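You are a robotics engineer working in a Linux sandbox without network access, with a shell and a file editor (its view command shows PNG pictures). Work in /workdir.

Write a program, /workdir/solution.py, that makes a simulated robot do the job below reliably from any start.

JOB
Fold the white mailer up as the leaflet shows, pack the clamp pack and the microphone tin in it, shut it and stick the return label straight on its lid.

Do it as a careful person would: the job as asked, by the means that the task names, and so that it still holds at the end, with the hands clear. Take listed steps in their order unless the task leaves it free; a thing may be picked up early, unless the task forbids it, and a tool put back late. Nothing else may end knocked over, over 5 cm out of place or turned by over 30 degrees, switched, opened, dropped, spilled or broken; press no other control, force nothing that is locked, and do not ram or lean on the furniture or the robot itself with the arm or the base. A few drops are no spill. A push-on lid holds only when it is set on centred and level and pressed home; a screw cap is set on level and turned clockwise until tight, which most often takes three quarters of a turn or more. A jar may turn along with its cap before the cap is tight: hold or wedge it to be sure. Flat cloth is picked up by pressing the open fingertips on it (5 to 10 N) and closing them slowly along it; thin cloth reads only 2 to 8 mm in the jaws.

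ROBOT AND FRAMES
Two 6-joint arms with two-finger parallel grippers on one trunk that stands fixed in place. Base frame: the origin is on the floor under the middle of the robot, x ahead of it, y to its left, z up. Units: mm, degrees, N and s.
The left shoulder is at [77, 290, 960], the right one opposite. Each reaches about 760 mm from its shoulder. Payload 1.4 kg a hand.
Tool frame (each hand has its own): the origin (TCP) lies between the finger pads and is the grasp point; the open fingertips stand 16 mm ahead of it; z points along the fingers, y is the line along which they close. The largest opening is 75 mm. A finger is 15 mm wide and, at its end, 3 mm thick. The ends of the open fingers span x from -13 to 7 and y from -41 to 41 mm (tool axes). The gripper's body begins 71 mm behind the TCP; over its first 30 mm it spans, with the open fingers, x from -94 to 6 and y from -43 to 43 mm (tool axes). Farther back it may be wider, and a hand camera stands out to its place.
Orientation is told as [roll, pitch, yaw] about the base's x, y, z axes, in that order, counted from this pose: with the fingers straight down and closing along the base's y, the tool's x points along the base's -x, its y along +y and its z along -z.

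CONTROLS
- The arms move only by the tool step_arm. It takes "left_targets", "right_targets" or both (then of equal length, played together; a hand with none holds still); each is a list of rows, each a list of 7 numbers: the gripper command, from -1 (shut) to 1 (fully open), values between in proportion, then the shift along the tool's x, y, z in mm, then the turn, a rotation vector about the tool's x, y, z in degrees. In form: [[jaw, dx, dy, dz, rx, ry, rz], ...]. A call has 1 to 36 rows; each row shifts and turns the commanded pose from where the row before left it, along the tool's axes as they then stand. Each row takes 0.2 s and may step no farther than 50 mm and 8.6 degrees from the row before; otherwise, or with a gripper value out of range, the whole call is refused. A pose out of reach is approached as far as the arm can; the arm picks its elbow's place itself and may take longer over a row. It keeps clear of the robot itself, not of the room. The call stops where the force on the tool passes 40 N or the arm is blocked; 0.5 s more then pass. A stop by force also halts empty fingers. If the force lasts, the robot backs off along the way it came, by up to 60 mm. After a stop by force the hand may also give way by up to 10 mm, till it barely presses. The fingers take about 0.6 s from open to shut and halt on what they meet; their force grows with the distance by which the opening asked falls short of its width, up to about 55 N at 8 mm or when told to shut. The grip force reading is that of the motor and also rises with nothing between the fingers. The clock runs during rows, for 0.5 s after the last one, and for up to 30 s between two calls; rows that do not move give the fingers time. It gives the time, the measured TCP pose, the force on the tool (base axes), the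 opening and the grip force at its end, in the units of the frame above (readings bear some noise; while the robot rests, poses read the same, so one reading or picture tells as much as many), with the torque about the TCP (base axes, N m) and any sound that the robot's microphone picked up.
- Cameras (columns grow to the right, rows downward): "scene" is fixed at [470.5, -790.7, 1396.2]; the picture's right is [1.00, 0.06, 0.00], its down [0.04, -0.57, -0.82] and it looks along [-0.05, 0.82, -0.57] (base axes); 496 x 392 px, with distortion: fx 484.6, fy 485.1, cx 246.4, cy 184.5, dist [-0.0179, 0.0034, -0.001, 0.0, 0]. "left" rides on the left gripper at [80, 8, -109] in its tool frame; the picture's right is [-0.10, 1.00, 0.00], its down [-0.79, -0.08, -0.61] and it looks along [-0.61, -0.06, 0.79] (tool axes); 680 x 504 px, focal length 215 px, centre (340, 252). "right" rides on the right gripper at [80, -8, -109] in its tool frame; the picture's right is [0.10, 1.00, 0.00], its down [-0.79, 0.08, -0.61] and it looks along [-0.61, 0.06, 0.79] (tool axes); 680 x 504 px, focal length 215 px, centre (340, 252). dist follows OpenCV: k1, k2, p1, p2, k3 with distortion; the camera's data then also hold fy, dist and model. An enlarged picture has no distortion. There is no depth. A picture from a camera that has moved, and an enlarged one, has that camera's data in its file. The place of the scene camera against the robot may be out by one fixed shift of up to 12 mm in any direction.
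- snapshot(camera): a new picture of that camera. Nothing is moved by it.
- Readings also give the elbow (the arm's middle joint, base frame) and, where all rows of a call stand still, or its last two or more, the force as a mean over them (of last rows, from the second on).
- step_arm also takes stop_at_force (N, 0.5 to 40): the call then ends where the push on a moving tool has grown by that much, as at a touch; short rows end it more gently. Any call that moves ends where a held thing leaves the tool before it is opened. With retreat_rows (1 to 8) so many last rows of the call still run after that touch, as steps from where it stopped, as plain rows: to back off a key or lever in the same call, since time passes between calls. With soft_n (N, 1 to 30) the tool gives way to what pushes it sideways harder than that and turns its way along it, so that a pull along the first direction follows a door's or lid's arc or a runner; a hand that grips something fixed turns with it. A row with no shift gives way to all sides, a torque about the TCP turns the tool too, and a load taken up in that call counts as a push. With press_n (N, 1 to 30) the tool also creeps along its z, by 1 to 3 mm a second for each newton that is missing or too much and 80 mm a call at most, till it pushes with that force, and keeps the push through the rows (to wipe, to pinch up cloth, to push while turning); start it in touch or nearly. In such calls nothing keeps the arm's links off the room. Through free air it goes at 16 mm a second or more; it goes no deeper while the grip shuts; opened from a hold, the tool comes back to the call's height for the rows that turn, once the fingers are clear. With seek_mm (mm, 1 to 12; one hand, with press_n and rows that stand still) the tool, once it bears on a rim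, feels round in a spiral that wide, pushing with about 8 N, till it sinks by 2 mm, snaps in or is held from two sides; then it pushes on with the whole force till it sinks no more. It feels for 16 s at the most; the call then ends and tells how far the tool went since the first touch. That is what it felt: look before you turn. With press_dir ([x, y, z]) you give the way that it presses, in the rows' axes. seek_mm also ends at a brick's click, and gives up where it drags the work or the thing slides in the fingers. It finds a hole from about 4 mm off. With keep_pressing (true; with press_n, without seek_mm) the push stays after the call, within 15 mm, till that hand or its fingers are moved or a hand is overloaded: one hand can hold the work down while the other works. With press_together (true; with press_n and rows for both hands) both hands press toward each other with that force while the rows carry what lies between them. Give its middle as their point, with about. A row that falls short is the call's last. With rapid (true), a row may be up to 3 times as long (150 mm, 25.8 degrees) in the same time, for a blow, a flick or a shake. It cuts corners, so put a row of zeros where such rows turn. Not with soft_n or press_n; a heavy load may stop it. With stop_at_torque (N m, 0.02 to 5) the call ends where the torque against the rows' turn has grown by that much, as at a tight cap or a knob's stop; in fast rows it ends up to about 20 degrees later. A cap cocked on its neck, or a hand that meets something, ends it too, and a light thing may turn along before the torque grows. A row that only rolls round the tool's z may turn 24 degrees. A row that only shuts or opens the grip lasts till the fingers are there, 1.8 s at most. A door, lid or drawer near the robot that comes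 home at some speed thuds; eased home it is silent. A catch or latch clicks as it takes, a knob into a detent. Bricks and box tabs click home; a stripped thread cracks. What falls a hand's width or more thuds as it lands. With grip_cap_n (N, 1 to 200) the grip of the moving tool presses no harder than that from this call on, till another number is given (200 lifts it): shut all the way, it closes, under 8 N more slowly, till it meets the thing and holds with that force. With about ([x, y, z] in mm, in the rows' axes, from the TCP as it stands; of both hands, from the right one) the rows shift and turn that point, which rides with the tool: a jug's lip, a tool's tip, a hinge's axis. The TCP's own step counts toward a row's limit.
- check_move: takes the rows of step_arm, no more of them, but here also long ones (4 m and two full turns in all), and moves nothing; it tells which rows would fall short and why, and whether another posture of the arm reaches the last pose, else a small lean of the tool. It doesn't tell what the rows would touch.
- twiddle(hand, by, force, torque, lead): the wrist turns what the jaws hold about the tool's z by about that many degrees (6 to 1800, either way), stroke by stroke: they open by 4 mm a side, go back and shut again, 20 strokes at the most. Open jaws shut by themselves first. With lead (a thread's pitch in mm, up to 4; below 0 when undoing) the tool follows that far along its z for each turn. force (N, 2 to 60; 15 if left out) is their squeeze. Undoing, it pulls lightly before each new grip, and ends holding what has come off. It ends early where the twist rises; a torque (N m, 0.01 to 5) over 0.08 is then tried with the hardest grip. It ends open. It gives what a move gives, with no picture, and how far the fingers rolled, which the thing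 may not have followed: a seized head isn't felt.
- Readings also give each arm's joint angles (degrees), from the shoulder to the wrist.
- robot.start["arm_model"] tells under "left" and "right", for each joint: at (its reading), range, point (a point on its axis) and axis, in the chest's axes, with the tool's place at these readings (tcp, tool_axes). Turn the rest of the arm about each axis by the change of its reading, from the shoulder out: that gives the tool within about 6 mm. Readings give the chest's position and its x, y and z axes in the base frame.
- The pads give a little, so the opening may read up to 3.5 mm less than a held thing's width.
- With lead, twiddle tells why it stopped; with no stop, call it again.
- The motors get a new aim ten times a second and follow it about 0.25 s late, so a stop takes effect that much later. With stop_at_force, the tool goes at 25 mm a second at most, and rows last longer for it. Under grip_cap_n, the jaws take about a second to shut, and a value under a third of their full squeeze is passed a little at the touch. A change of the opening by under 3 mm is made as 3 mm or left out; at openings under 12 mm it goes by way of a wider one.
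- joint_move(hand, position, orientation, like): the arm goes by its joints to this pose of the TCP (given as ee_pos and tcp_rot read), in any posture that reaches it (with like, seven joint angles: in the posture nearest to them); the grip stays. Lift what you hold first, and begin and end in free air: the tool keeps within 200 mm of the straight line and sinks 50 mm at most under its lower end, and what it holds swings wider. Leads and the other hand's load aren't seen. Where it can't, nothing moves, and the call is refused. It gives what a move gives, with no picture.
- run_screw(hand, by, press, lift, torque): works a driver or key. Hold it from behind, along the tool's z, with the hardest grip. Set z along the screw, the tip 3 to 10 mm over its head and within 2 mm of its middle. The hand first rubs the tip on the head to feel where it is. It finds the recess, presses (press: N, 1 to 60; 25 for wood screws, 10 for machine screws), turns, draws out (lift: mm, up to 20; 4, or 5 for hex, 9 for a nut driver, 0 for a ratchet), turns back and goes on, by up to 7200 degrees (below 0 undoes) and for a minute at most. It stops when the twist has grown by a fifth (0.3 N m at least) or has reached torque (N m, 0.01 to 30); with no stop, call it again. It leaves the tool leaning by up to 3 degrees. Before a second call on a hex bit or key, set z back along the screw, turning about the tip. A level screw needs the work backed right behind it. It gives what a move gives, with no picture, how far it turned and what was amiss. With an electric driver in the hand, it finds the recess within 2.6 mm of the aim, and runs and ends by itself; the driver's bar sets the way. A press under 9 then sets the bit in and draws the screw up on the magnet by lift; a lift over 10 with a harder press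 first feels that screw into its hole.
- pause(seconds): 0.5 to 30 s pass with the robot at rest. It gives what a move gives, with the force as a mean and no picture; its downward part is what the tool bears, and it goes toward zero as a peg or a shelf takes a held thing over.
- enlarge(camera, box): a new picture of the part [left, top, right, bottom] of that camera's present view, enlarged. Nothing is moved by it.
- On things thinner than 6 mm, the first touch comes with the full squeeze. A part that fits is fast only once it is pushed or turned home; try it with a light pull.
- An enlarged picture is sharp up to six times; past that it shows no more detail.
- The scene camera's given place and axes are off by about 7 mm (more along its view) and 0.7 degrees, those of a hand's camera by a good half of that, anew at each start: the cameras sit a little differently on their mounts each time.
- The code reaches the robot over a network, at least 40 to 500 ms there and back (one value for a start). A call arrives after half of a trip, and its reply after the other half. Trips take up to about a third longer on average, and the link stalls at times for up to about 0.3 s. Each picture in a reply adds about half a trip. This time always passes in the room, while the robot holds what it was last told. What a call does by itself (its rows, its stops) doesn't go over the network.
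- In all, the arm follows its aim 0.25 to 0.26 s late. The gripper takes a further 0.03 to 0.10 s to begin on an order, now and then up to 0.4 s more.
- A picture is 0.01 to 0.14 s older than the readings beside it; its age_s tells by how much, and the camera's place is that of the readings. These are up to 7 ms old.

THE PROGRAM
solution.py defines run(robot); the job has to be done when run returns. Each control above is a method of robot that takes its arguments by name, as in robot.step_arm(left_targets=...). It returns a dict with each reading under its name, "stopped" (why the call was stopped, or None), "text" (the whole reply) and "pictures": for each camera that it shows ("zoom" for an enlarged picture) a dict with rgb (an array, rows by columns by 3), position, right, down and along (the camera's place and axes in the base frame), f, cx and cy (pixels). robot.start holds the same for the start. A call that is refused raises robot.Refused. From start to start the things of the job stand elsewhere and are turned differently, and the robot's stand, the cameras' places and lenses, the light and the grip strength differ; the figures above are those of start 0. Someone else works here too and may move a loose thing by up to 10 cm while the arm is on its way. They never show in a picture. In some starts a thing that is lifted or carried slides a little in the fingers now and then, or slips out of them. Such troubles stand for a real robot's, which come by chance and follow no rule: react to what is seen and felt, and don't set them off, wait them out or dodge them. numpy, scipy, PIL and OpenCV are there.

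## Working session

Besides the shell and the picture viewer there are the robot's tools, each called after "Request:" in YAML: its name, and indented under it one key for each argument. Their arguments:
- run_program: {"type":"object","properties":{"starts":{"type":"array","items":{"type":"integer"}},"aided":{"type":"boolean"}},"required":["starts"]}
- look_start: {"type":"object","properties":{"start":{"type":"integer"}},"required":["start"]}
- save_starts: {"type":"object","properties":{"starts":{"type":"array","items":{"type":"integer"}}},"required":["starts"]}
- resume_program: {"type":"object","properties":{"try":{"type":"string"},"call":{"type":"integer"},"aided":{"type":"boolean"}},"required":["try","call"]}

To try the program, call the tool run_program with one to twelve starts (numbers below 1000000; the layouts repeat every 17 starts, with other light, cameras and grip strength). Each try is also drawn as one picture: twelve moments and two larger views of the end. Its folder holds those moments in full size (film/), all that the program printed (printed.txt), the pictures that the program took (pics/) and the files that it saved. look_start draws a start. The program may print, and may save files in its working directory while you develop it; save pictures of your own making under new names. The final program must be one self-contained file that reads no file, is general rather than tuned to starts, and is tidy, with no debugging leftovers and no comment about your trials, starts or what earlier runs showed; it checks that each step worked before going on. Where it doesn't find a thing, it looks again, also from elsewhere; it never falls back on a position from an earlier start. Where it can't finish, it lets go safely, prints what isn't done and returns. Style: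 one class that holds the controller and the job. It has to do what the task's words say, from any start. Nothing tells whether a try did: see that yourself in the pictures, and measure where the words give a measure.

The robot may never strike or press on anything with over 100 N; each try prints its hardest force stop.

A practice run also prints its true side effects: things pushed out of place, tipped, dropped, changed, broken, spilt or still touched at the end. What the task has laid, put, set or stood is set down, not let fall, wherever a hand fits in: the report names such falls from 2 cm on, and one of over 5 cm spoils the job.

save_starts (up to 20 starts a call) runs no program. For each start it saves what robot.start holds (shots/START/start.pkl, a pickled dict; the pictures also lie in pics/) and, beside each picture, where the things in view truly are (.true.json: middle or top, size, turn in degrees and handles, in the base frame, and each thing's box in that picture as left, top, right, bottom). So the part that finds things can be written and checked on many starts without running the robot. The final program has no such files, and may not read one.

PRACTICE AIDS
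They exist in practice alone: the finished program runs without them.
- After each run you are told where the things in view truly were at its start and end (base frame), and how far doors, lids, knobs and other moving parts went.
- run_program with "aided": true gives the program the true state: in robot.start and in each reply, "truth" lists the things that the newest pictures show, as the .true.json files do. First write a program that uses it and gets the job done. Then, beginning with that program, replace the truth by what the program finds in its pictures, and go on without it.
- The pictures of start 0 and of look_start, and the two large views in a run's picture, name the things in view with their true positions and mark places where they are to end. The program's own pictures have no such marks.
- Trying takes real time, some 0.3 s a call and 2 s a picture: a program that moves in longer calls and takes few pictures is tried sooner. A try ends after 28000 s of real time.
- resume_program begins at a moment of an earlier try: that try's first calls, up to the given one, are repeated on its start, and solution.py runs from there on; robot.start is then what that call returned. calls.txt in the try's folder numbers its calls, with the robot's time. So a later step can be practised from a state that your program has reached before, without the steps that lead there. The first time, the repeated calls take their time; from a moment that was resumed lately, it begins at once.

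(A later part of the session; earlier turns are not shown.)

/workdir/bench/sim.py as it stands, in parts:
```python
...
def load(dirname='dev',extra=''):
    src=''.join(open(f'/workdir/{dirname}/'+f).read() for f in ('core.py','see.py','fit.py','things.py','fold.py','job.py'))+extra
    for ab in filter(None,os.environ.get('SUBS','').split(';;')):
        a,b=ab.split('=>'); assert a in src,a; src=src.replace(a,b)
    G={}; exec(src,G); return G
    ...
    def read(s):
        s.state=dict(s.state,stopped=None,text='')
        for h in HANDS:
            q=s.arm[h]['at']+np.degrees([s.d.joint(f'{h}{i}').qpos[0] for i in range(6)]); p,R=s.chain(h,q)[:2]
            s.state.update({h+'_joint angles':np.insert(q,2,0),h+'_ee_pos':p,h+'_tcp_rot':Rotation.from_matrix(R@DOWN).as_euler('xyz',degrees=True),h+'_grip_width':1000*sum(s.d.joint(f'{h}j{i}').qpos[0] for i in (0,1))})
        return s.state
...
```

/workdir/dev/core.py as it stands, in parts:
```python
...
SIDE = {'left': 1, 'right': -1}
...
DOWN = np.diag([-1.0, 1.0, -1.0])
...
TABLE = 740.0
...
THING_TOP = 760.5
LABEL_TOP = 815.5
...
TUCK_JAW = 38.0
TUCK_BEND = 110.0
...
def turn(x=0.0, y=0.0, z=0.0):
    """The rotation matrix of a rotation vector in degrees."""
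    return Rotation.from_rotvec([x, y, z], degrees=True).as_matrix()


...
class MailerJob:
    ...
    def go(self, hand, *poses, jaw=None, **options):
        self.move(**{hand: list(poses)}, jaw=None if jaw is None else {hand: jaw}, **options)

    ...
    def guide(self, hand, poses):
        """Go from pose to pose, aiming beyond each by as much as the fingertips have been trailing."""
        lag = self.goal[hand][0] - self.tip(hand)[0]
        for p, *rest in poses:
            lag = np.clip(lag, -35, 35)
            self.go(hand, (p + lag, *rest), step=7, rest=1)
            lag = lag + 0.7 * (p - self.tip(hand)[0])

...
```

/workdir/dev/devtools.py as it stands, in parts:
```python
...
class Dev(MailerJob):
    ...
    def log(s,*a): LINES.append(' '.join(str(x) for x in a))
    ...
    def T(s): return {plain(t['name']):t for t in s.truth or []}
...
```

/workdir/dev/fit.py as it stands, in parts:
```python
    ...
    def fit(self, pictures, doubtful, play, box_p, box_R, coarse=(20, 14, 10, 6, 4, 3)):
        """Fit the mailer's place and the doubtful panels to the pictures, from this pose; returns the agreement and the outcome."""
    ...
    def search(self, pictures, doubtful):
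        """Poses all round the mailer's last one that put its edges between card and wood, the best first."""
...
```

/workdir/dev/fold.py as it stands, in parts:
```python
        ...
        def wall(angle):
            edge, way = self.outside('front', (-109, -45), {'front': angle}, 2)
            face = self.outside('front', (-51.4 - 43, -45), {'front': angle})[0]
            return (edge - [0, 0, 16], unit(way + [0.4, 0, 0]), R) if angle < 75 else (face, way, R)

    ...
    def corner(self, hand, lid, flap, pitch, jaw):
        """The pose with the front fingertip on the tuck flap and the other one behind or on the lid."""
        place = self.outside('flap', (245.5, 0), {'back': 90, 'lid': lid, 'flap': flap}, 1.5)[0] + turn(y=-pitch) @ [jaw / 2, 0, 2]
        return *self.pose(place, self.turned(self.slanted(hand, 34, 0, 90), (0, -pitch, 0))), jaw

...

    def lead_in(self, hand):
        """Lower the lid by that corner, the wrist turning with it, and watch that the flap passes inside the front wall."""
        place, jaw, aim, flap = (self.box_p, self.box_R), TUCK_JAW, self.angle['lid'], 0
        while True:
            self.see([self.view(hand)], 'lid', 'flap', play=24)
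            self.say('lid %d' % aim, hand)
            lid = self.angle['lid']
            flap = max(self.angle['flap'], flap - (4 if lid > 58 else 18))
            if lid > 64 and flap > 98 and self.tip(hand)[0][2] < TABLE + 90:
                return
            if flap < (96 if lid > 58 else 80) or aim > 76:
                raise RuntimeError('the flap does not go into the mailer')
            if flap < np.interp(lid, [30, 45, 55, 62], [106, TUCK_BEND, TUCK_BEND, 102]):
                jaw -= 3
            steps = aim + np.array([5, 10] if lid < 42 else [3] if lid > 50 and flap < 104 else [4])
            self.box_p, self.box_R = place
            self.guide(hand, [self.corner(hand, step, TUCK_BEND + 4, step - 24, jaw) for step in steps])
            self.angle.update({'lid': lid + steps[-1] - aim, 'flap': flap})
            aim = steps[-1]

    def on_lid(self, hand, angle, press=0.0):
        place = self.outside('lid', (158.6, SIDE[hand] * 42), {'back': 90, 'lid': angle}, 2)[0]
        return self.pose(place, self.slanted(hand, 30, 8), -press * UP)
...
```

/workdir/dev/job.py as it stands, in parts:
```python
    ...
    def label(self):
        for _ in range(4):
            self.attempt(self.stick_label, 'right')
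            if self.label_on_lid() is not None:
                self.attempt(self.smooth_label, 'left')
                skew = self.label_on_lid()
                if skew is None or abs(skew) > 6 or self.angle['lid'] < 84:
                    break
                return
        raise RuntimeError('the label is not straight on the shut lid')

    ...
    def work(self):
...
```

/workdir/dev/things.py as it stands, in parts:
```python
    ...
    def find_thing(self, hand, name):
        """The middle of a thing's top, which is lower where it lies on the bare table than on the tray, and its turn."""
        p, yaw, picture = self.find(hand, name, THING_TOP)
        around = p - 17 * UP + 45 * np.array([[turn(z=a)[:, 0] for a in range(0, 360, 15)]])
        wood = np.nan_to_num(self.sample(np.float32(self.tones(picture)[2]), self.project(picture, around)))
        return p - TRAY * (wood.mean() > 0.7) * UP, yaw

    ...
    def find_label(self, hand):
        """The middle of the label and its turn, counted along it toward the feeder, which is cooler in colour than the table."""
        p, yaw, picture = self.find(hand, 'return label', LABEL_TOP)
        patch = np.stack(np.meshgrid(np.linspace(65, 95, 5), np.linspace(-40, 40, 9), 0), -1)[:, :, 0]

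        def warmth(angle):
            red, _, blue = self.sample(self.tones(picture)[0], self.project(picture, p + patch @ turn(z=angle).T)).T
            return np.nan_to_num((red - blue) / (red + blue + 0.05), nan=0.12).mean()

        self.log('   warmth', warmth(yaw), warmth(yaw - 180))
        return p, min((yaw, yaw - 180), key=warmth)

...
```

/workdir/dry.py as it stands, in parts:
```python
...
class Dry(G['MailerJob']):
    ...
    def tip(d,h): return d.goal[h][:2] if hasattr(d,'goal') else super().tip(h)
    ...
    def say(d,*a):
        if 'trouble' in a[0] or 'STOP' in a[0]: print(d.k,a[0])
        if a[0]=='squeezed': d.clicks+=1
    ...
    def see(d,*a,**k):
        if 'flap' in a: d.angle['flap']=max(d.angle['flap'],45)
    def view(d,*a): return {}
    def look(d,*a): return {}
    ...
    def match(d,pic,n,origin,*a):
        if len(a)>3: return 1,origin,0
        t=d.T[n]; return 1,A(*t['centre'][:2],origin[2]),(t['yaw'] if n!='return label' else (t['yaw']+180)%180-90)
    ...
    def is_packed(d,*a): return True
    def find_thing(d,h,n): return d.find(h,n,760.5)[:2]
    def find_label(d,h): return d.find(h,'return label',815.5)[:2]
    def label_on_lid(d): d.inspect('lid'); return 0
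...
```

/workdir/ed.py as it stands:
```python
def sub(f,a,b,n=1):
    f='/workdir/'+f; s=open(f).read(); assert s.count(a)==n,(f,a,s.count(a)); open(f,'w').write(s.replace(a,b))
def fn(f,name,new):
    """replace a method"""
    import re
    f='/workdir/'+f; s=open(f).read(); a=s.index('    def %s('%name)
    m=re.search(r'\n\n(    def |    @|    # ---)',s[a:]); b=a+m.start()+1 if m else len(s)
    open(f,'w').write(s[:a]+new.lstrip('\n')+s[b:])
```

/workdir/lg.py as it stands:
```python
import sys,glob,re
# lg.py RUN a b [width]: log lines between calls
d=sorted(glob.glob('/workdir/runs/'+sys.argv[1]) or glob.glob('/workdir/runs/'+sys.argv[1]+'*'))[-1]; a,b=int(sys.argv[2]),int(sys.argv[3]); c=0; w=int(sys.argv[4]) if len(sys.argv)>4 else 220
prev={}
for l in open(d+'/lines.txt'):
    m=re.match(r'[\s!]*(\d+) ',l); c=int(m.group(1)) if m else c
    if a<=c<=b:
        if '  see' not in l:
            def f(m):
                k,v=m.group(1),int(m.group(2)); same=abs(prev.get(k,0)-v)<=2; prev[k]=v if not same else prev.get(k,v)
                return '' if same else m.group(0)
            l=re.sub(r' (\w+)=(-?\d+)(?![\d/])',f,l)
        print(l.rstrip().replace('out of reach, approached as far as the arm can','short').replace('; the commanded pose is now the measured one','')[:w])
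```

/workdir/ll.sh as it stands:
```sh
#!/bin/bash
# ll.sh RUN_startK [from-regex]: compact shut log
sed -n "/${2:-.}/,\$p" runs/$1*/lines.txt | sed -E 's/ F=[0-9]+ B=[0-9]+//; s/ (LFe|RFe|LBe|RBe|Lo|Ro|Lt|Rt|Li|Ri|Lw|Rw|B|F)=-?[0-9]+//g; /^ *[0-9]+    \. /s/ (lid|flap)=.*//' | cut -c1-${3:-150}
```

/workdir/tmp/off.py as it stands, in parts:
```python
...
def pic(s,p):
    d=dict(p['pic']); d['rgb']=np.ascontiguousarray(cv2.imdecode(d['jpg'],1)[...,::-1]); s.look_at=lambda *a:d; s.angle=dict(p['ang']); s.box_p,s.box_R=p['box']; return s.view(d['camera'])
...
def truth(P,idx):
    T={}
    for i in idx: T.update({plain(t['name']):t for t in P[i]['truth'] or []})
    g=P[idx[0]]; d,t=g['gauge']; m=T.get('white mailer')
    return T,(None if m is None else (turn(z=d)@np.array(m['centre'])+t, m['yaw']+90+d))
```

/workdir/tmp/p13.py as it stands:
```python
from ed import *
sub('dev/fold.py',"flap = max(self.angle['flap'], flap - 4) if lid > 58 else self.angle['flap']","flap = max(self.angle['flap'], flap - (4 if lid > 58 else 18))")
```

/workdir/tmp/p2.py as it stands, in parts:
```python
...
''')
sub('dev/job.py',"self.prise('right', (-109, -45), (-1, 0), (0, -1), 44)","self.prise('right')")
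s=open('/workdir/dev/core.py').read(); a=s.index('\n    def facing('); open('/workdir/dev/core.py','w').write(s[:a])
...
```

```bash
cd /workdir; ./ll.sh 111_start212 '592 lid' 150 | head -22;  echo; python3 lg.py 111_start220 150 185 170; echo; python3 lg.py 111_start220 370 470 150 | grep -v '  see q.*[0-9] $'
```

```text
592 lid 57 R(-34,-0,88) d(9,2,8) r(1,-3,-1) F(-0,1,1) w32 lid=66 flap=104 |box -3,0,1 y1 t0
594 taken L(14,44,82) d(-8,-2,-1) r(-0,2,-0) F(-0,1,4) w0 lid=62 flap=104 |box 2,1,1 y1 t0
596 press L(17,44,65) d(-16,-2,-5) r(-0,3,-1) F(2,1,9) w0 lid=65 flap=104 |box -17,2,1 y9 t0
597 press L(17,45,64) d(-15,-3,-3) r(-1,3,-1) F(1,2,11) w0 lid=65 flap=104 |box -17,2,1 y9 t0
598 press L(16,45,63) d(-15,-3,-3) r(-1,3,-1) F(2,1,14) w0 lid=65 flap=104 |box -17,2,1 y9 t0
607   see q0.36 moved 15 err -2,-1,0 lid=66/65 flap=108/104
607 > lid @383,46,7 lid=65 flap=104 |box -2,-1,1 y0 t0
608 taken L(7,44,80) d(-0,-2,0) r(-1,0,-0) F(-1,1,4) w0 lid=65 flap=104 |box -2,-1,1 y0 t0
609 press L(1,45,57) d(0,-3,4) r(-1,-0,-0) F(0,1,4) w0 lid=92 flap=88 |box -2,0,1 y0 t0
610 press L(1,45,56) d(1,-3,4) r(-1,-0,-0) F(-0,2,8) w0 lid=92 flap=88 |box -2,0,1 y0 t0
611 press L(0,46,55) d(1,-4,6) r(-1,-0,-0) F(1,1,12) w0 lid=92 flap=88 |box -2,0,1 y0 t0
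620   see q0.35 moved 2 err -1,-1,-0 lid=93 flap=84
620 > lid @382,47,8 |box -1,-1,1 y-0 t0
622   match return label 0.55 err [323.8 149.    0.5] true yaw -118 tilt 0
   find return label 0.55 [ 604.  -180.   815.5] 96
624   match return label 0.58 err [333.7 147.6   0.5] true yaw -118 tilt 0
   find return label 0.58 [ 614.  -180.   815.5] 100
626   match return label 0.79 err [-1.8 -2.2  0.5] true yaw -118 tilt 0
   find return label 0.79 [ 302.  -374.   815.5] 160
   warmth 0.45626622 -0.041341715
   stance 38 0 10
634   match return label 0.75 err [-1.9 -3.2  0.5] true yaw -118 tilt 0

159   see q0.51 moved 4 err 3,-2,-0
165 pinch 44 19 0.08 30N 15N R(-78,-49,-1) d(7,4,3) r(1,-1,0) F(-5,1,27) w69  |box 3,-3,1 y-0 t0
166 tilt 3N R(-62,-49,22) d(-3,4,5) r(1,1,-1) F(-4,-1,29) w58 F=50 |box 4,-3,1 y-0 t0
   ! 167 stopped in row 2 (right hand): the force on the tool passed its limit at 40 N (the readings are from after the stop); the commande
167 trouble in prise_front: stopped in row 2 (right hand): the force on the tool passed its limit at 40 N (the readings are from after the stop) L(61,351,244) d(0,0,0) r(
181   see q0.47 moved 5 err 2,-0,0 F=22/22
181 > front @322,-25,21 |box 2,-0,2 y0 t0
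185   see q0.46 moved 2 err 4,-1,0
   dodge right 3

373   see q0.34 moved 4 err 1,-1,0 B=81/80
373 > back @323,-7,1 F=90 B=80 RFe=96 RBe=88 Ro=4 |box 1,-1,1 y0 t0
374 carried R(23,-83,34) d(3,0,-2) r(-0,-0,-0) F(-2,-0,1) w2 LBe=90 |box -3,-0,2 y2 t1
376   see q0.35 moved 6 err 3,-1,0
377 tilted R(23,-88,30) d(2,1,1) r(1,-1,-0) F(0,0,6) w2 B=88 Ro=12 |box 4,-1,19 y1 t12
378 under L(-14,183,26) d(-2,-1,-4) r(0,1,0) F(0,0,1) w0 Lo=4 |box 4,-1,19 y1 t12
379 down L(-18,176,27) d(2,-1,1) r(0,-1,0) F(2,2,-2) w0 B=80 Lo=16 Ro=5 Lt=6 Li=5 |box 5,-0,3 y1 t1
381 a L(-20,78,99) d(4,-1,-0) r(0,-0,1) F(-1,2,2) w10 B=87 LFe=95 RBe=93 Lo=89 |box 0,-5,2 y5 t0
382   see q0.26 moved 6 err 3,0,0 Lo=90/89
383 b L(-13,67,67) d(4,0,-6) r(1,0,1) F(-1,5,4) w65 Lt=34 Li=14 |box 0,-2,1 y1 t0
384 d L(-13,70,46) d(4,2,2) r(1,-1,0) F(1,-0,2) w30 RBe=96 Lt=98 |box 0,-5,1 y2 t0
   ! 385 left hand short: row 13 (row 13: the arm would meet the other arm; short by 2.0 mm and 3.
386 f L(-8,67,31) d(-1,5,-8) r(5,-0,-2) F(-3,4,5) w34 Li=48 |box -1,-5,1 y2 t0
387 i L(-6,77,28) d(-3,4,-4) r(4,1,-2) F(1,-2,1) w10 LFe=90 Lt=70 Li=108 |box 2,-5,1 y1 t0
388 j L(-8,76,26) d(-1,4,-1) r(2,1,-0) F(1,-4,6) w11 |box 2,-5,1 y1 t0
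389 eased L(-11,78,29) d(2,1,-1) r(4,-1,-1) F(-1,2,-0) w14 Li=105 |box 1,-4,1 y1 t0
390 closed L(-9,78,29) d(0,2,-3) r(3,-0,-1) F(0,-3,1) w12 |box 1,-3,1 y1 t0
391 k L(-10,78,26) d(1,2,-7) r(2,0,-0) F(-1,-2,10) w12 |box 1,-3,1 y1 t0
392 eased L(-9,79,31) d(0,-1,-3) r(4,-0,-1) F(-1,2,0) w16 |box 0,-3,1 y1 t0
393 closed L(-7,80,31) d(-2,1,-5) r(2,0,-0) F(1,-4,2) w11 Li=108 |box 0,-2,1 y1 t0
394 k L(-9,79,30) d(-0,1,-11) r(1,1,-0) F(-1,-2,14) w11 |box 0,-2,1 y1 t0
395 eased L(-10,81,32) d(1,-2,-4) r(3,-0,-1) F(-2,2,1) w15 |box 0,-2,1 y1 t0
396 closed L(-10,81,28) d(1,-1,-1) r(2,-0,-1) F(0,-3,0) w12 |box 0,-1,1 y1 t0
397 k L(-11,80,23) d(2,-1,-5) r(1,-0,0) F(-0,-3,8) w11 |box 0,-1,2 y1 t0
398 squeezed L(-12,82,25) d(3,-2,-1) r(3,-0,-1) F(-1,2,-1) w11 |box -0,1,2 y2 t1
399 open L(-12,82,25) d(3,-2,-1) r(3,-1,-1) F(-1,1,0) w30 |box -0,1,2 y2 t0
402 pressed L(-13,71,58) d(4,-5,2) r(2,-2,-2) F(-1,1,12) w0 |box -0,1,1 y2 t0
408   see q0.24 moved 1 err 1,2,1 Lo=87 Lt=85 Li=97/105
408 > left outer @378,-14,9 Li=105 |box 1,2,1 y1 t0
410 squeezed L(-2,75,59) d(-7,5,-35) r(-0,3,2) F(-8,5,20) w25 RBe=92 Lo=51 Lt=66 Li=54 |box 4,1,1 y-2 t0
   ! 411 left hand short: row 1 (row 1: the arm can't take that pose from this posture; short by 0
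412 open L(-0,74,66) d(-9,6,-42) r(-1,4,2) F(1,1,1) w30 Lo=42 Lt=57 Li=63 |box 5,1,1 y-2 t0
415 pressed L(-14,67,56) d(5,-1,4) r(-2,3,2) F(0,-1,14) w0 Li=66 |box 5,1,1 y-2 t0
421   see q0.33 moved 4 err 1,-0,-0 Lo=41 Lt=58/57 Li=62
421 > left outer @382,-12,6 |box 1,-0,1 y-0 t0
425 a L(-12,64,54) d(3,5,-3) r(1,0,1) F(-1,3,-0) w50 Lo=88 Li=61 |box 0,-3,2 y5 t0
426 d L(-13,67,58) d(4,6,-2) r(0,-0,1) F(-0,1,2) w36 |box -2,-7,2 y7 t0
   ! 427 stopped in row 12 (left hand): the held thing left the tool
428 f L(-8,70,26) d(-1,2,-4) r(1,0,0) F(-1,4,2) w32 Lt=78 Li=83 |box 3,-6,1 y3 t0
429 i L(-5,75,27) d(-4,6,-3) r(0,1,1) F(2,-2,-0) w11 Lt=69 Li=111 |box 4,-8,1 y3 t0
   ! 430 heard: click
   ! 430 stopped in row 6 (left hand): the held thing left the tool
431 j L(-14,83,17) d(5,-3,8) r(-1,-1,0) F(2,-5,4) w9 RBe=88 Lt=84 Li=97 |box 3,1,2 y2 t0
432 squeezed L(-12,83,20) d(3,-3,4) r(-0,-1,0) F(0,2,-2) w9 |box 3,2,2 y2 t1
433 open L(-12,81,21) d(3,-1,3) r(0,-1,0) F(-0,2,-0) w30 |box 3,2,2 y2 t0
439   see q0.26 moved 3 err 1,4,0 Lo=87
439 > left outer @384,-13,8 |box 1,4,2 y0 t0
446   see q0.38 moved 4 err 1,0,0
451   see q0.31 moved 4 err -2,-2,-1
453 gripped L(1,81,34) d(1,-1,-1) r(-0,0,0) F(-1,2,2) w9 |box -1,-3,2 y-1 t0
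455 carried L(1,81,34) d(-2,4,-1) r(0,1,-0) F(-0,-2,-1) w9 |box 1,-3,3 y0 t1
457   see q0.36 moved 2 err 4,-3,0
458 tilted L(-0,94,32) d(2,0,2) r(-1,-1,1) F(0,-2,4) w9 |box 0,6,35 y-1 t24
459 under R(-13,-166,81) d(-3,0,-4) r(-0,1,-0) F(2,-2,1) w0 |box 0,6,35 y-1 t24
460 down R(-12,-140,60) d(-4,0,-4) r(-0,1,0) F(1,-2,0) w0 Ro=39 Rt=7 Ri=6 |box 3,-2,5 y0 t3
462 a R(-20,-78,97) d(4,2,2) r(0,-1,-0) F(-1,-3,2) w10 Ro=90 |box 2,-2,4 y-1 t2
463   see q0.32 moved 3 err -0,-4,0 Ro=89/90
464 b R(-14,-68,64) d(5,0,-3) r(-1,-1,-1) F(-3,-6,6) w63 RBe=91 Rt=38 Ri=13 |box 1,0,1 y1 t0
465 d R(-15,-71,42) d(6,-0,6) r(-0,-2,-0) F(0,0,2) w30 Rt=99 Ri=24 |box 1,2,1 y1 t0
466 f R(-9,-71,30) d(-0,-1,-7) r(-1,0,1) F(-2,-4,3) w34 Ri=53 |box 1,2,1 y1 t0
   ! 467 stopped in row 6 (right hand): the held thing left the tool
   ! 468 heard: click
468 i R(-5,-77,27) d(-4,-4,-3) r(-1,0,-0) F(1,2,0) w10 RFe=90 Rt=77 Ri=103 |box 4,5,2 y3 t0
469 j R(-7,-78,25) d(-2,-2,-1) r(1,0,-2) F(2,4,10) w9 |box 4,4,2 y3 t0
470 squeezed R(-7,-78,27) d(-2,-2,-3) r(-0,1,-2) F(-2,-2,-0) w9 |box 3,4,2 y2 t0
```

```bash
cd /workdir; cat show.py | head -30; cat tmp/off.py | head -40; python3 show.py 111_start212 621-627 r 3
```

```text
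import sys,glob,pickle,cv2,numpy as np
# show.py run a-b[,c-d] [cams lrs] [cols]: montage of the logged pictures with calls in these ranges
d=sorted(glob.glob('/workdir/runs/'+sys.argv[1]) or glob.glob('/workdir/runs/'+sys.argv[1].strip('-')+'*'))[-1]
L=pickle.load(open(d+'/log.pkl','rb'))[0]; cams=sys.argv[3] if len(sys.argv)>3 else 'lrs'
rg=[[int(x) for x in r.split('-')] for r in sys.argv[2].split(',')]
sel=[i for i,p in enumerate(L) if any(r[0]<=p['call']<=r[-1] for r in rg) and p['cam'][0] in cams]
n=len(sel); cols=int(sys.argv[4]) if len(sys.argv)>4 else (3 if n<=9 else 4 if n<=16 else 5); w=min(520,1560//cols); h=int(w*0.75)
ims=[]
for i in sel:
    im=cv2.resize(cv2.imdecode(L[i]['pic']['jpg'],1),(w,h),interpolation=cv2.INTER_AREA); im=(255*(im/255.)**0.8).astype(np.uint8)
    cv2.putText(im,f"c{L[i]['call']} {L[i]['cam'][0]} {L[i]['tag'][-22:]}",(5,16),0,0.5,(0,255,0),2); ims.append(im)
while len(ims)%cols and n>cols: ims.append(np.zeros_like(ims[0]))
cv2.imwrite('/workdir/tmp/a.jpg',np.vstack([np.hstack(ims[k:k+cols]) for k in range(0,len(ims),cols)])); print(d,n)
# offline helpers for logs since 081
import sys,glob
exec(''.join(open('/workdir/dev/'+f).read() for f in ('core.py','see.py','fit.py','things.py','fold.py','job.py','devtools.py'))+'\nMARK=""\n')
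def load(run):
    P,white,SE,MA=pickle.load(open('/workdir/runs/'+run+'/log.pkl','rb')); s=MailerJob.__new__(MailerJob); s.white=white; s.rim=s.blank_edges()
    s.carries=np.array([[s.hangs_on(b,a) for b in PANELS] for a in PANELS]); s.log=print; return s,P,SE,MA
def pic(s,p):
    d=dict(p['pic']); d['rgb']=np.ascontiguousarray(cv2.imdecode(d['jpg'],1)[...,::-1]); s.look_at=lambda *a:d; s.angle=dict(p['ang']); s.box_p,s.box_R=p['box']; return s.view(d['camera'])
def draw(s,p):
    im=(255*(p['rgb'][...,::-1]/255.)**0.8).astype(np.uint8).copy(); P,ac,w,k=s.edges(p,s.angle)
    if len(P):
        _,e,sight=s.contrast(p,P,ac,1.5)
        for uv,m,v in zip(s.project(p,P),e.max(1),sight):
            if abs(uv).max()<3000: cv2.circle(im,tuple(np.int32((uv-0.5)*8)),12,(255,0,0) if v<0.5 else (0,220,0) if m>0.35 else (0,0,255),-1,cv2.LINE_AA,3)
    return im
def sheet(ims,cols=3,w=520):
    ims=[cv2.resize(i,(w,int(w*.75)),interpolation=cv2.INTER_AREA) for i in ims]
    while len(ims)%cols: ims.append(0*ims[0])
    cv2.imwrite('/workdir/tmp/a.jpg',np.vstack([np.hstack(ims[k:k+cols]) for k in range(0,len(ims),cols)]))
def truth(P,idx):
    T={}
    for i in idx: T.update({plain(t['name']):t for t in P[i]['truth'] or []})
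    g=P[idx[0]]; d,t=g['gauge']; m=T.get('white mailer')
    return T,(None if m is None else (turn(z=d)@np.array(m['centre'])+t, m['yaw']+90+d))
/workdir/runs/111_start212 3
```

View /workdir/tmp/a.jpg

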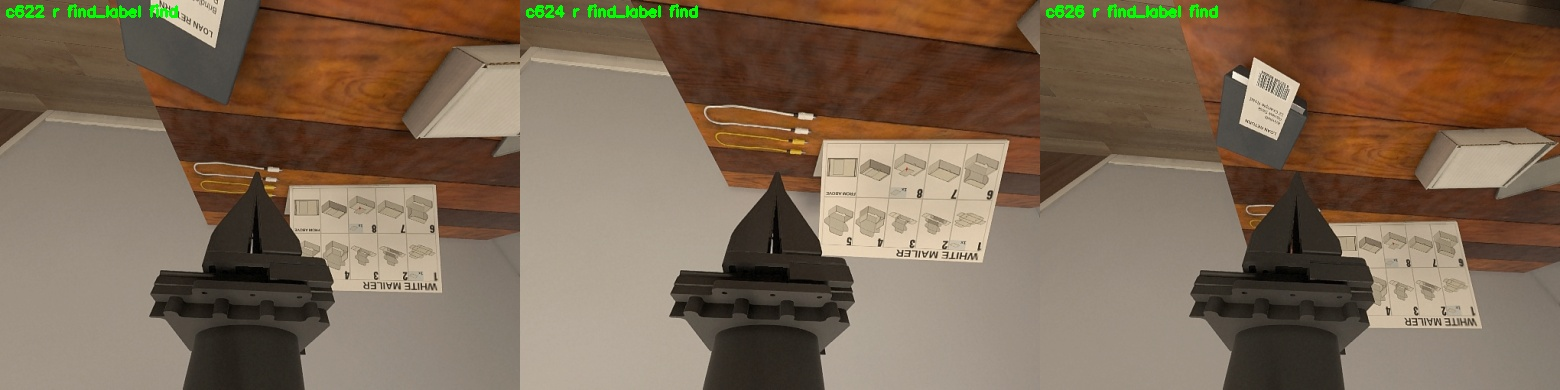

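```bash
cd /workdir; python3 - <<'EOF'
import glob,re
import numpy as np
R={}
for f in sorted(glob.glob('runs/*/lines.txt')):
    if int(f.split('/')[1][:3])<93: continue
    L=open(f).read().split('\n')
    for a,b in zip(L,L[1:]):
        m=re.match(r'\s+find ([a-z ]+) ([\d.]+) \[(.*)\]',b)
        if m:
            e=re.search(r'match .* err \[(.*)\]',a)
            ok=e and np.linalg.norm(np.array(e.group(1).split(),float)[:2])<20
            R.setdefault((m.group(1),bool(ok)),[]).append((float(m.group(2)),f.split('/')[1][:3]+'_'+f.split('start')[1].split('/')[0],m.group(3).split()[:2]))
for k,v in sorted(R.items()):
    v.sort(); print(k,len(v),[x[0] for x in v] if k[1] else v[-8:])
EOF
grep -h warmth runs/1[01]*/lines.txt | awk '{printf "%.2f/%.2f ", $2,$3}'; echo; grep -h 'refind' runs/1[01]*/lines.txt | awk '{printf "%s ", $2}'
```

```text
('clamp pack', False) 6 [(0.32, '111_220', ['630.', '142.']), (0.38, '097_169', ['556.', '14.']), (0.4, '111_215', ['574.', '234.']), (0.41, '097_147', ['570.', '262.']), (0.41, '097_147', ['574.', '232.']), (0.41, '111_215', ['568.', '258.'])]
('clamp pack', True) 39 [0.5, 0.51, 0.57, 0.59, 0.61, 0.61, 0.62, 0.66, 0.66, 0.67, 0.67, 0.67, 0.69, 0.7, 0.73, 0.73, 0.73, 0.73, 0.74, 0.74, 0.74, 0.74, 0.76, 0.76, 0.77, 0.77, 0.77, 0.77, 0.77, 0.78, 0.78, 0.78, 0.78, 0.79, 0.8, 0.8, 0.8, 0.81, 0.85]
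('microphone tin', False) 6 [(0.16, '101_176', ['652.', '64.']), (0.19, '101_176', ['368.', '42.']), (0.23, '097_169', ['684.', '38.']), (0.23, '111_220', ['662.', '32.']), (0.24, '097_169', ['678.', '30.']), (0.24, '111_220', ['670.', '40.'])]
('microphone tin', True) 30 [0.63, 0.66, 0.74, 0.76, 0.76, 0.77, 0.77, 0.78, 0.78, 0.79, 0.79, 0.79, 0.79, 0.79, 0.8, 0.8, 0.8, 0.81, 0.84, 0.84, 0.85, 0.85, 0.85, 0.86, 0.87, 0.87, 0.87, 0.87, 0.88, 0.88]
('return label', False) 55 [(0.53, '097_147', ['590.', '-138.']), (0.54, '098_161', ['614.', '-180.']), (0.54, '107_197', ['572.', '-100.']), (0.54, '111_205', ['612.', '-148.']), (0.55, '111_212', ['604.', '-180.']), (0.57, '111_215', ['590.', '-134.']), (0.58, '098_161', ['604.', '-180.']), (0.58, '111_212', ['614.', '-180.'])]
('return label', True) 44 [0.57, 0.64, 0.65, 0.66, 0.67, 0.69, 0.73, 0.73, 0.76, 0.76, 0.76, 0.77, 0.77, 0.77, 0.77, 0.78, 0.78, 0.78, 0.79, 0.79, 0.79, 0.79, 0.79, 0.79, 0.79, 0.79, 0.8, 0.8, 0.8, 0.8, 0.81, 0.81, 0.81, 0.81, 0.81, 0.81, 0.82, 0.82, 0.82, 0.82, 0.82, 0.82, 0.83, 0.83]
-0.02/0.44 -0.05/0.31 -0.02/0.12 -0.03/0.44 0.46/0.01 -0.03/0.44 0.02/0.52 0.50/-0.01 -0.05/0.12 0.53/-0.04 -0.04/0.53 0.49/0.05 0.03/0.35 -0.03/0.40 0.47/-0.03 0.56/0.01 0.46/-0.04 0.51/-0.04 0.33/-0.04 0.12/-0.00 -0.06/0.25 -0.03/0.42 
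0.72 0.77 0.77 0.80 0.70 0.67 0.81 0.75 0.46 0.36 0.36 0.45 0.46 0.73 0.80 0.82 0.71 0.71 0.76 0.73 0.77 0.81 0.79 0.71 0.78 0.77 0.76 0.78 0.84 0.76 0.78 0.81 0.73 0.72 0.78 0.76 0.68 0.80 0.70 0.70 0.71 0.68 0.74 0.77 0.82 0.77 0.76 0.69 0.80 0.80 0.79 0.75 0.70 0.75 0.83 0.70 0.69 0.79 0.79 0.78 0.79 0.69 0.75 0.78 0.74 0.81 0.76 
```

```bash
cd /workdir; grep -B3 -E 'refind 0\.[0-5]' runs/1[01]*/lines.txt | cut -c1-170; grep -B1 -E 'find clamp pack 0\.(5|6[0-2])' runs/*/lines.txt | grep find | cut -c1-120
```

```text
runs/101_start174/lines.txt-415   match clamp pack 0.66 err [-4.9  7.5 12.5] true yaw -172 tilt 0
runs/101_start174/lines.txt-   find clamp pack 0.66 [430.  248.  760.5] 8
runs/101_start174/lines.txt-419   match clamp pack 0.46 err [-6.9  1.5 12.5] true yaw -172 tilt 0
runs/101_start174/lines.txt:   refind 0.46 [-2. -6.  0.] 0
--
runs/101_start174/lines.txt-429   match clamp pack 0.66 err [-4.9  7.5 12.5] true yaw -172 tilt 0
runs/101_start174/lines.txt-   find clamp pack 0.66 [430.  248.  760.5] 8
runs/101_start174/lines.txt-434   match clamp pack 0.36 err [-0.9 10.5 12.5] true yaw -172 tilt 0
runs/101_start174/lines.txt:   refind 0.36 [4. 3. 0.] 0
--
runs/101_start174/lines.txt-444   match clamp pack 0.67 err [-4.9  7.5 12.5] true yaw -172 tilt 0
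runs/101_start174/lines.txt-   find clamp pack 0.67 [430.  248.  760.5] 8
runs/101_start174/lines.txt-449   match clamp pack 0.36 err [-0.9  9.5 12.5] true yaw -172 tilt 0
runs/101_start174/lines.txt:   refind 0.36 [4. 2. 0.] 0
--
runs/101_start174/lines.txt-459   match clamp pack 0.67 err [-4.9  7.5 12.5] true yaw -172 tilt 0
runs/101_start174/lines.txt-   find clamp pack 0.67 [430.  248.  760.5] 8
runs/101_start174/lines.txt-465   match clamp pack 0.45 err [-5.9  1.5 12.5] true yaw -172 tilt 0
runs/101_start174/lines.txt:   refind 0.45 [-1. -6.  0.] 0
--
runs/101_start174/lines.txt-475   match clamp pack 0.67 err [-4.9  7.5 12.5] true yaw -172 tilt 0
runs/101_start174/lines.txt-   find clamp pack 0.67 [430.  248.  760.5] 8
runs/101_start174/lines.txt-481   match clamp pack 0.46 err [-5.9  1.5 12.5] true yaw -172 tilt 0
runs/101_start174/lines.txt:   refind 0.46 [-1. -6.  0.] 0
runs/083_start123/lines.txt:   find clamp pack 0.54 [542.  292.  760.5] 40
runs/097_start157/lines.txt:   find clamp pack 0.59 [538.  290.  760.5] 36
runs/097_start157/lines.txt:   find clamp pack 0.62 [530.  290.  760.5] 36
runs/097_start169/lines.txt:   find clamp pack 0.51 [334.  418.  760.5] 72
runs/101_start174/lines.txt:   find clamp pack 0.61 [542.  294.  760.5] 40
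runs/107_start191/lines.txt:   find clamp pack 0.57 [542.  294.  760.5] 44
runs/111_start215/lines.txt:   find clamp pack 0.61 [280.  300.  760.5] 124
runs/111_start220/lines.txt:   find clamp pack 0.50 [334.  416.  760.5] 72
```

```bash
cd /workdir; grep -h -o -E 'trouble in [a-z_]*: [a-z -]*' runs/{09,10,11}*/lines.txt | sort | uniq -c | sort -rn | head -40; grep -l 'has been moved' runs/*/lines.txt | tr '\n' ' '; echo; grep -E 'see q[0-9.]+ moved ([3-9][0-9]|[0-9]{3})' runs/{09,10,11}*/lines.txt | cut -c1-110
```

```text
      8 trouble in stick_label: a pose is out of reach 
      6 trouble in stick_label: the return label is not to be seen 
      6 trouble in shut: the flap does not go into the mailer 
      6 trouble in calibrate: the views of the blank do not agree 
      5 trouble in steer: a pose is out of reach 
      5 trouble in put_in: the clamp pack has been moved 
      5 trouble in prise_front: stopped in row 
      4 trouble in prise_front: right hand out of reach
      4 trouble in front_ear: right hand out of reach
      3 trouble in put_in: the clamp pack has slipped out of the fingers 
      2 trouble in stick_label: the label is not in the fingers 
      2 trouble in put_in: the microphone tin has slipped out of the fingers 
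      2 trouble in hold_for_side: left hand out of reach
      1 trouble in wing: the fingers missed the card 
      1 trouble in stick_label: stopped in row 
      1 trouble in steer: stopped in row 
      1 trouble in roll_side: a pose is out of reach 
      1 trouble in put_in: the microphone tin has been moved 
      1 trouble in prise_front: the finger has slid over the edge 
runs/080_start1/lines.txt runs/084_start137/lines.txt runs/084_start139/lines.txt runs/084_start144/lines.txt runs/097_start145/lines.txt runs/101_start174/lines.txt 
runs/090_start137/lines.txt:527   see q0.27 moved 32 err 1,2,-0 lid=7/5 flap=78/48
runs/090_start137/lines.txt:531   see q0.21 moved 34 err 2,-0,0 lid=23/8 flap=88/62
runs/093_start140/lines.txt:433   see q0.19 moved 34 err 2,-3,-1 
runs/093_start140/lines.txt:460   see q0.18 moved 45 err 5,-2,-1 
runs/097_start147/lines.txt:162   see q0.48 moved 51 err 1,1,-0 F=22/22
runs/101_start173/lines.txt:597   see q0.25 moved 90 err 0,-0,-0 lid=89/0
runs/103_start186/lines.txt:167   see q0.41 moved 33 err 2,2,1 
```

```bash
cd /workdir; ls runs/111_start209; cat > tmp/jumps.py <<'EOF'
import glob,pickle,sys,numpy as np
for d in sorted(glob.glob('/workdir/runs/*')):
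    n=d.split('/')[-1]
    if n[:3] not in sys.argv[1:]: continue
    try: P=pickle.load(open(d+'/log.pkl','rb'))[0]
    except Exception: continue
    last={}; out=[]
    for p in P:
        for t in p['truth'] or []:
            if t['name'] in ('clamp pack','microphone tin','loan tray','label feeder','return label','white mailer'):
                c=np.array(t['centre'])
                if t['name'] in last:
                    c0,k=last[t['name']]; dd=np.linalg.norm(c-c0)
                    inbox=abs(c[1])<190 and t['name']!='white mailer'
                    if dd>12 and not inbox and (t['name']!='white mailer' or p['call']<95 or dd>60): out.append(f"{t['name'].split()[-1]} {k}->{p['call']} {np.round(c-c0).astype(int).tolist()}")
                last[t['name']]=(c,p['call'])
    print(n,'; '.join(out))
EOF
python3 tmp/jumps.py 083 084 093 097 101 107 111
```

```text
calls.txt
film
film.png
hist.pkl
lines.txt
log.pkl
pics
printed.txt
snap.pkl
solution.py
083_start119 mailer 64->71 [-62, 2, 1]; mailer 538->545 [67, -58, -686]
083_start121 mailer 64->71 [-70, -65, 1]; mailer 659->666 [110, 2, 1]
083_start123 mailer 64->71 [-47, 44, 1]
083_start126 mailer 64->71 [7, -66, 1]
083_start129 mailer 127->136 [99, -117, 1]; mailer 454->457 [49, 72, 2]
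084_start136 mailer 64->71 [-60, 1, 1]
084_start137 
084_start139 mailer 64->71 [-65, 68, 1]
084_start141 mailer 64->71 [-114, 61, 1]
084_start142 mailer 64->71 [-73, -1, 1]
084_start144 mailer 72->80 [90, -49, 0]; mailer 366->369 [-7, 71, 0]
093_start138 mailer 64->71 [-60, -62, 1]
093_start140 mailer 64->71 [-47, 43, 1]
093_start146 mailer 68->80 [43, -89, 1]; mailer 377->383 [129, -28, 4]
093_start148 mailer 64->71 [5, -30, 1]
093_start149 mailer 64->71 [-8, 49, 1]
093_start152 mailer 68->79 [51, -24, 1]
097_start145 mailer 64->71 [-42, 68, 1]; tin 403->407 [-5, 30, 0]
097_start147 mailer 72->80 [62, 4, 1]
097_start157 mailer 64->71 [-45, 39, 1]; label 633->635 [8, -150, 72]; label 635->637 [89, -5, 3]; label 637->639 [-184, -17, -5]; label 639->641 [116, -93, 3]; label 641->643 [1, 185, 0]; label 643->649 [-22, -1, 47]; label 655->657 [15, -165, 75]; label 657->659 [87, -5, 6]; label 659->661 [-183, -13, -8]; label 661->663 [117, -92, 1]; label 663->665 [0, 182, 1]; label 665->671 [28, 49, -184]
097_start163 mailer 133->143 [92, -98, 1]; pack 133->143 [13, 0, 0]; label 730->740 [56, 19, 1]
097_start165 mailer 64->71 [5, -29, 1]
097_start169 mailer 68->78 [70, -34, 1]; mailer 479->482 [62, 7, 0]; mailer 535->540 [30, 60, 1]; label 826->828 [0, -167, 63]; label 828->830 [95, -5, 7]; label 830->832 [-187, -18, -3]; label 832->834 [119, -91, 2]; label 834->836 [-4, 182, -3]; label 836->842 [-17, 11, 52]; label 848->850 [1, -168, 62]; label 850->852 [93, -4, 4]; label 852->854 [-185, -15, 1]; label 854->856 [117, -92, 1]; label 856->858 [-5, 182, -5]; label 858->864 [-15, 13, 52]; label 870->872 [3, -169, 64]; label 872->874 [92, -4, 3]; label 874->876 [-187, -14, -1]; label 876->878 [121, -93, 2]; label 878->880 [-6, 187, -4]; label 880->886 [-14, 13, 53]
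101_start173 mailer 64->71 [-64, 70, 1]; mailer 573->589 [45, -77, 0]
101_start174 mailer 64->71 [-48, 40, 1]; pack 396->410 [-113, -46, -4]
101_start176 mailer 65->72 [-74, 3, 1]
101_start177 mailer 63->70 [-1, -65, 1]
101_start180 mailer 68->80 [29, -94, 1]
101_start184 mailer 66->73 [-86, 10, 1]
101_start185 mailer 66->74 [51, 33, 1]
101_start186 mailer 68->80 [50, -24, 1]
107_start187 mailer 64->71 [-62, 2, 1]; tin 421->434 [-3, -12, 0]
107_start188 
107_start189 mailer 64->71 [-62, -63, 1]
107_start190 mailer 66->73 [-61, 68, 1]
107_start191 mailer 66->73 [-50, 45, 1]
107_start192 
107_start197 mailer 68->80 [55, -84, 1]; mailer 103->111 [67, -22, 0]; mailer 413->417 [52, 75, 1]; tin 462->475 [19, -2, 0]; tray 462->479 [21, -2, 0]
107_start203 mailer 82->91 [60, -32, 1]
111_start205 
111_start209 mailer 65->72 [-111, 61, 1]
111_start212 mailer 71->79 [88, -49, 1]; mailer 377->383 [-2, 74, 1]
111_start213 mailer 63->70 [-37, 68, 1]
111_start215 mailer 71->79 [69, 5, 1]
111_start216 mailer 63->70 [3, -29, 1]
111_start217 mailer 63->70 [-14, 54, 1]
111_start220 mailer 83->92 [62, -28, 1]; mailer 373->376 [60, -1, 1]
```

```bash
cd /workdir; cat > tmp/p14.py <<'EOF'
from ed import *
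fn('dev/things.py','find','''
    def find(self, hand, name, top, least):
        """Look for a thing from above, from one place after another; returns the middle of its top, its turn and the picture."""
        found = []
        for x, y, lean in ((400, 310, 20), (310, 330, 8), (490, 310, 32), (430, 420, 22), (420, 235, 26)):
            self.go(hand, (np.array([x, SIDE[hand] * y, top + 135]), turn(y=-lean) @ DOWN), jaw=0, rest=1)
            picture = self.look(hand)
            found.append((*self.match(picture, name, np.array([440, SIDE[hand] * 260, top]), 290, 2, range(0, 180, 4)), picture))
            self.log('   find', name, '%.2f' % found[-1][0], *found[-1][1:3])
            if found[-1][0] > least + 0.1:
                break
        score, *sighting = max(found, key=itemgetter(0))
        if score < least:
            raise RuntimeError('the %s is not to be seen' % name)
        return sighting
''')
sub('dev/things.py',"self.find(hand, name, THING_TOP)","self.find(hand, name, THING_TOP, 0.5)")
sub('dev/things.py',"self.find(hand, 'return label', LABEL_TOP)","self.find(hand, 'return label', LABEL_TOP, 0.62)")
sub('dry.py',"d.find(h,n,760.5)","d.find(h,n,760.5,0.5)")
sub('dry.py',"d.find(h,'return label',815.5)","d.find(h,'return label',815.5,0.5)")
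fn('dev/fold.py','lead_in','''
    def lead_in(self, hand):
        """Lower the lid by that corner, the wrist turning with it, and watch that the flap passes inside the front wall."""
        place, jaw, aim, flap, doubts = (self.box_p, self.box_R), TUCK_JAW, self.angle['lid'], 0, 0
        while True:
            self.see([self.view(hand)], 'lid', 'flap', play=24)
            self.say('lid %d' % aim, hand)
            lid = self.angle['lid']
            flap = max(self.angle['flap'], flap - 4) if lid > 58 else self.angle['flap']
            if lid > 64 and flap > 98 and self.tip(hand)[0][2] < TABLE + 90:
                return
            doubts = doubts + 1 if flap < (96 if lid > 58 else 80) else 0
            if doubts > (lid <= 58) or aim > 76:
                raise RuntimeError('the flap does not go into the mailer')
            if flap < np.interp(lid, [30, 45, 55, 62], [106, TUCK_BEND, TUCK_BEND, 102]):
                jaw -= 3
            steps = aim + np.array([3] if doubts or (lid > 50 and flap < 104) else [5, 10] if lid < 42 else [4])
            self.box_p, self.box_R = place
            self.guide(hand, [self.corner(hand, step, TUCK_BEND + 4, step - 24, jaw) for step in steps])
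            self.angle.update({'lid': lid + steps[-1] - aim, 'flap': max(flap, 102)})
            aim = steps[-1]
''')
sub('dev/job.py',"abs(skew) > 6","abs(skew) > 8")
EOF
PYTHONPATH=. python3 tmp/p14.py; cat > tmp/t11.py <<'EOF'
exec(open('/workdir/tmp/off.py').read())
# refit the lead_in views with a prior of at least 102 for the flap
import re
for run in sys.argv[1:]:
    s,P,SE,MA=load(run); out=[]
    for e in SE:
        if e['play']!=24: continue
        pics=[pic(s,P[i]) for i in e['pics']]; T,_=truth(P,e['pics'])
        res=[]
        for prior in (e['ang']['flap'],max(e['ang']['flap'],102)):
            s.angle={**e['ang'],'flap':prior}; s.box_p,s.box_R=e['box']; st=(e['doubt'],24,*e['box'])
            b=max(s.fit(pics,*st),s.fit(pics,*st,coarse=()),key=itemgetter(0)); res.append(round(b[3]['flap']))
            if e['ang']['flap']>=102: break
        if len(res)>1: out.append((round(T['lid']['now']),round(T['flap']['now']),res))
    print(run,out)
EOF
timeout 550 python3 tmp/t11.py 111_start209 111_start216 111_start212 107_start187 107_start189
```

```text
111_start209 [(45, 108, [62, 71])]
111_start216 [(41, 108, [72, 123])]
111_start212 [(42, 110, [109, 109])]
107_start187 [(33, 122, [121, 121]), (38, 127, [69, 127])]
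107_start189 []
```

```bash
cd /workdir; grep -n "def lead_in" -A6 dev/fold.py | head -8; cat > build.py <<'EOF'
# build.py [out]: the final, self-contained program from the dev chain
import re,sys,ast
HEAD='''"""Fold the white mailer, pack the clamp pack and the microphone tin in it, shut it and stick the return label on.

The hands are first gauged against the flat blank, whose outline is known from the leaflet. From then on a model of
the mailer (its place and the angle of each crease) is fitted to the hand cameras' pictures after every step, and a
step is repeated till the pictures show it done. Card springs back, so most creases are bent well past square.
"""
'''
src=''.join(open('/workdir/dev/'+f).read() for f in ('core.py','see.py','fit.py','things.py','fold.py','job.py'))
src='\n'.join(l for l in src.split('\n') if not re.search(r'self\.say\(|self\.log\(|self\.on_look|# dev',l))
src=HEAD+src.rstrip('\n')+'\n\n\ndef run(robot):\n    MailerJob(robot).work()\n'
tree=ast.parse(src)
names=[n.id for n in ast.walk(tree) if isinstance(n,ast.Name) and isinstance(n.ctx,ast.Load)]+[n.attr for n in ast.walk(tree) if isinstance(n,ast.Attribute) and isinstance(n.ctx,ast.Load)]
for n in ast.walk(tree):
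    if isinstance(n,ast.FunctionDef):
        if n.name not in names and n.name not in ('run','__init__'): print('unused function',n.name)
        loads={m.id for m in ast.walk(n) if isinstance(m,ast.Name) and isinstance(m.ctx,ast.Load)}
        for v in {m.id for m in ast.walk(n) if isinstance(m,ast.Name) and isinstance(m.ctx,ast.Store)}|{a.arg for a in n.args.args}:
            if v not in loads and v not in('_','self'): print('unused',v,'in',n.name)
    if isinstance(n,(ast.Import,ast.ImportFrom)):
        for a in n.names:
            if (a.asname or a.name) not in names: print('unused import',a.name)
    if isinstance(n,ast.Attribute) and isinstance(n.ctx,ast.Store) and n.attr not in names: print('unused attribute',n.attr)
for n in tree.body:
    if isinstance(n,ast.Assign) and isinstance(n.targets[0],ast.Name) and n.targets[0].id not in names: print('unused constant',n.targets[0].id)
L=src.split('\n'); print(len(L),'lines; over 120:',sum(len(l)>120 for l in L),'over 130:',sum(len(l)>130 for l in L),'max',max(map(len,L)))
open(sys.argv[1] if len(sys.argv)>1 else '/workdir/solution.py','w').write(src)
EOF
python3 build.py tmp/final.py; for m in black yapf autopep8 pycodestyle; do python3 -c "import $m" 2>/dev/null && echo have $m; done
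```

```text
455:    def lead_in(self, hand):
456-        """Lower the lid by that corner, the wrist turning with it, and watch that the flap passes inside the front wall."""
457-        place, jaw, aim, flap, doubts = (self.box_p, self.box_R), TUCK_JAW, self.angle['lid'], 0, 0
458-        while True:
459-            self.see([self.view(hand)], 'lid', 'flap', play=24)
460-            self.say('lid %d' % aim, hand)
461-            lid = self.angle['lid']
unused hand in touch
unused k in edges
unused level in contrast
unused angle in by_side
1738 lines; over 120: 105 over 130: 24 max 149
```

```bash
cd /workdir; cat > wrap.py <<'EOF'
import io,tokenize
LIM=120
def wrap(src):
    """break long lines inside brackets, aligned with the opening bracket"""
    skip=set()
    while True:
        L=src.split('\n'); todo=[i for i,l in enumerate(L) if len(l)>LIM and l not in skip]
        if not todo: return src,[l for l in L if len(l)>LIM]
        i=todo[0]; stack=[]; cands=[]; prev=None
        for t in tokenize.generate_tokens(io.StringIO(src).readline):
            if t.start[0]>i+1: break
            if t.start[0]==i+1 and stack and prev and prev.end[0]==i+1 and t.type not in (tokenize.NL,tokenize.COMMENT):
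                kind=0 if t.string=='for' else 1 if prev.string==',' else 1 if t.string in ('if','else','and','or') else 2 if t.string in '+-' and t.start[1]>prev.end[1] and L[i][t.end[1]]==' ' else None
                infor=any(s[1] for s in stack[-1:])
                if kind is not None and not (prev.string==',' and infor): cands.append((len(stack),kind,-t.start[1],stack[-1][0]+1))
            if t.type==tokenize.OP and t.string in '([{': stack.append([t.start[1],False])
            elif t.type==tokenize.OP and t.string in ')]}': stack.pop()
            elif t.string=='for' and stack: stack[-1][1]=True
            elif t.string=='in' and stack: stack[-1][1]=False
            prev=t
        ok=[c for c in cands if -c[2]-1<=LIM and c[3]+len(L[i])+c[2]<=LIM and len(L[i])+c[2]>8]
        if not ok: skip.add(L[i]); continue
        _,_,col,ind=min(ok); col=-col
        L[i:i+1]=[L[i][:col].rstrip(),' '*ind+L[i][col:]]; src='\n'.join(L)
EOF
python3 - <<'EOF'
import sys; sys.path.insert(0,'/workdir')
from wrap import wrap
import ast
s=open('/workdir/tmp/final.py').read(); w,rest=wrap(s); assert ast.dump(ast.parse(s))==ast.dump(ast.parse(w))
print('\n'.join(rest)); open('/workdir/tmp/final_w.py','w').write(w)
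EOF
```

```text
        A pose is a place and an orientation; the force and torque that the tips are to exert and the opening may follow.
        """Take the fingertips of one hand or both through lists of true poses; raises RuntimeError if they are stopped."""
        """The pose of the flat blank in the camera's axes, from a guess and its outline, and the number of points that fit."""
            valid = (outside < 0.5 * inside) & (outside < 0.62 * red[:, 12:]) & (inside > 0.55 * red[:, :-12]) & (inside > 50)
        """Views of the flat blank in many postures: the picture, the readings and the blank's pose in the camera's axes."""
        """Find the joints' offsets, the hand cameras' mounts and the blank's pose from views of the blank, and map the table."""
        """The place nearest to (x, y) with room for the blank, as far as it extends to each side, and for a hand at these spots."""
        """Points on the panels' edges: place, outward normal, panel, and the panel whose crease it is (0 for a cut edge)."""
        """How much more card than wood the pictures show where the panels should be, in the units of the edges' evidence."""
        """Fit the mailer's place and creases, and the cameras' poses within their play, to the edges in the pictures."""
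        """The sets of angles that agree best with the pictures when these panels are turned by up to `play`, with their scores."""
        """Fit the mailer's place and the doubtful panels to the pictures, from this pose; returns the agreement and the outcome."""
        """Find a thing's outline on a plane, within `extent` of its origin; returns the score, the middle and the turn."""
        """Look for a thing from above, from one place after another; returns the middle of its top, its turn and the picture."""
        """The middle of a thing's top, which is lower where it lies on the bare table than on the tray, and its turn."""
        """The middle of the label and its turn, counted along it toward the feeder, which is cooler in colour than the table."""
        """The hand leans to its own side and toward the front; its camera faces the front, or with roll 90 that side."""
        """Put the hand out of the way, turned to each of these rolls in turn; with no roll its camera overlooks the mailer."""
        """Where a fingertip stands that touches the outside of a panel at a spot of the flat blank, and the way it pushes."""
        """Push a panel through these angles, the harder the more the fingertip lags; path(angle) is place, way, orientation."""
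        """The poses in which a fingertip comes down, feels its way into a corner of the blank and leads it along a route, or None."""
        """Raise the front wall off the table: one finger, the heel, bears on the base while the other, the toe, lifts the edge.
        Close to the robot the push has to slant forward, or the pose that it is commanded with would meet the robot's body.
        """The pose in which one fingertip (1: the inner, -1: the outer) stands at v and z, on the hand's side of the mailer."""
        """Raise a side wall from below, while the other hand tilts the mailer, get astride it and crease its top strip."""
        """Roll the inner wall of a side over the ears and close the fingers on it, so that its tab drops into the slot."""
        """The pose of a hand that holds the tuck flap of the upright lid at this angle; the lid leans back as it bends."""
        """Stand two fingertips behind the back wall, the lower one on the table, so that the mailer cannot slide away."""
        """Lower the lid by that corner, the wrist turning with it, and watch that the flap passes inside the front wall."""
        """Take a thing with the hand leaning as it has to in the mailer; returns its width and the pose it is taken in."""
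        """The poses in which the lower finger lifts the label's free end round the feeder's edge and the upper one closes on it."""
        """Pinch the end of the label that stands out from its feeder and peel it off; returns the hand's stance to it."""
            R, back = turn(z=yaw) @ turn(y=-lean) @ turn(x=-skew) @ turn(z=90 - twist) @ DOWN, turn(z=yaw) @ turn(y=-lean) @ UP
        """Show the label to the other hand's camera; returns how far it reaches past the tips, its offset and a truer stance."""
        """Put the free hands aside and look at the mailer, twice with each if panels are in doubt; returns the pictures."""
        """A place and a heading for the flat blank; where it has to lie close to the robot, a turn makes room for the right hand."""
        """Hold the mailer where this hand can roll its wall: for the left one by a back ear, then by the latched left wall."""
```

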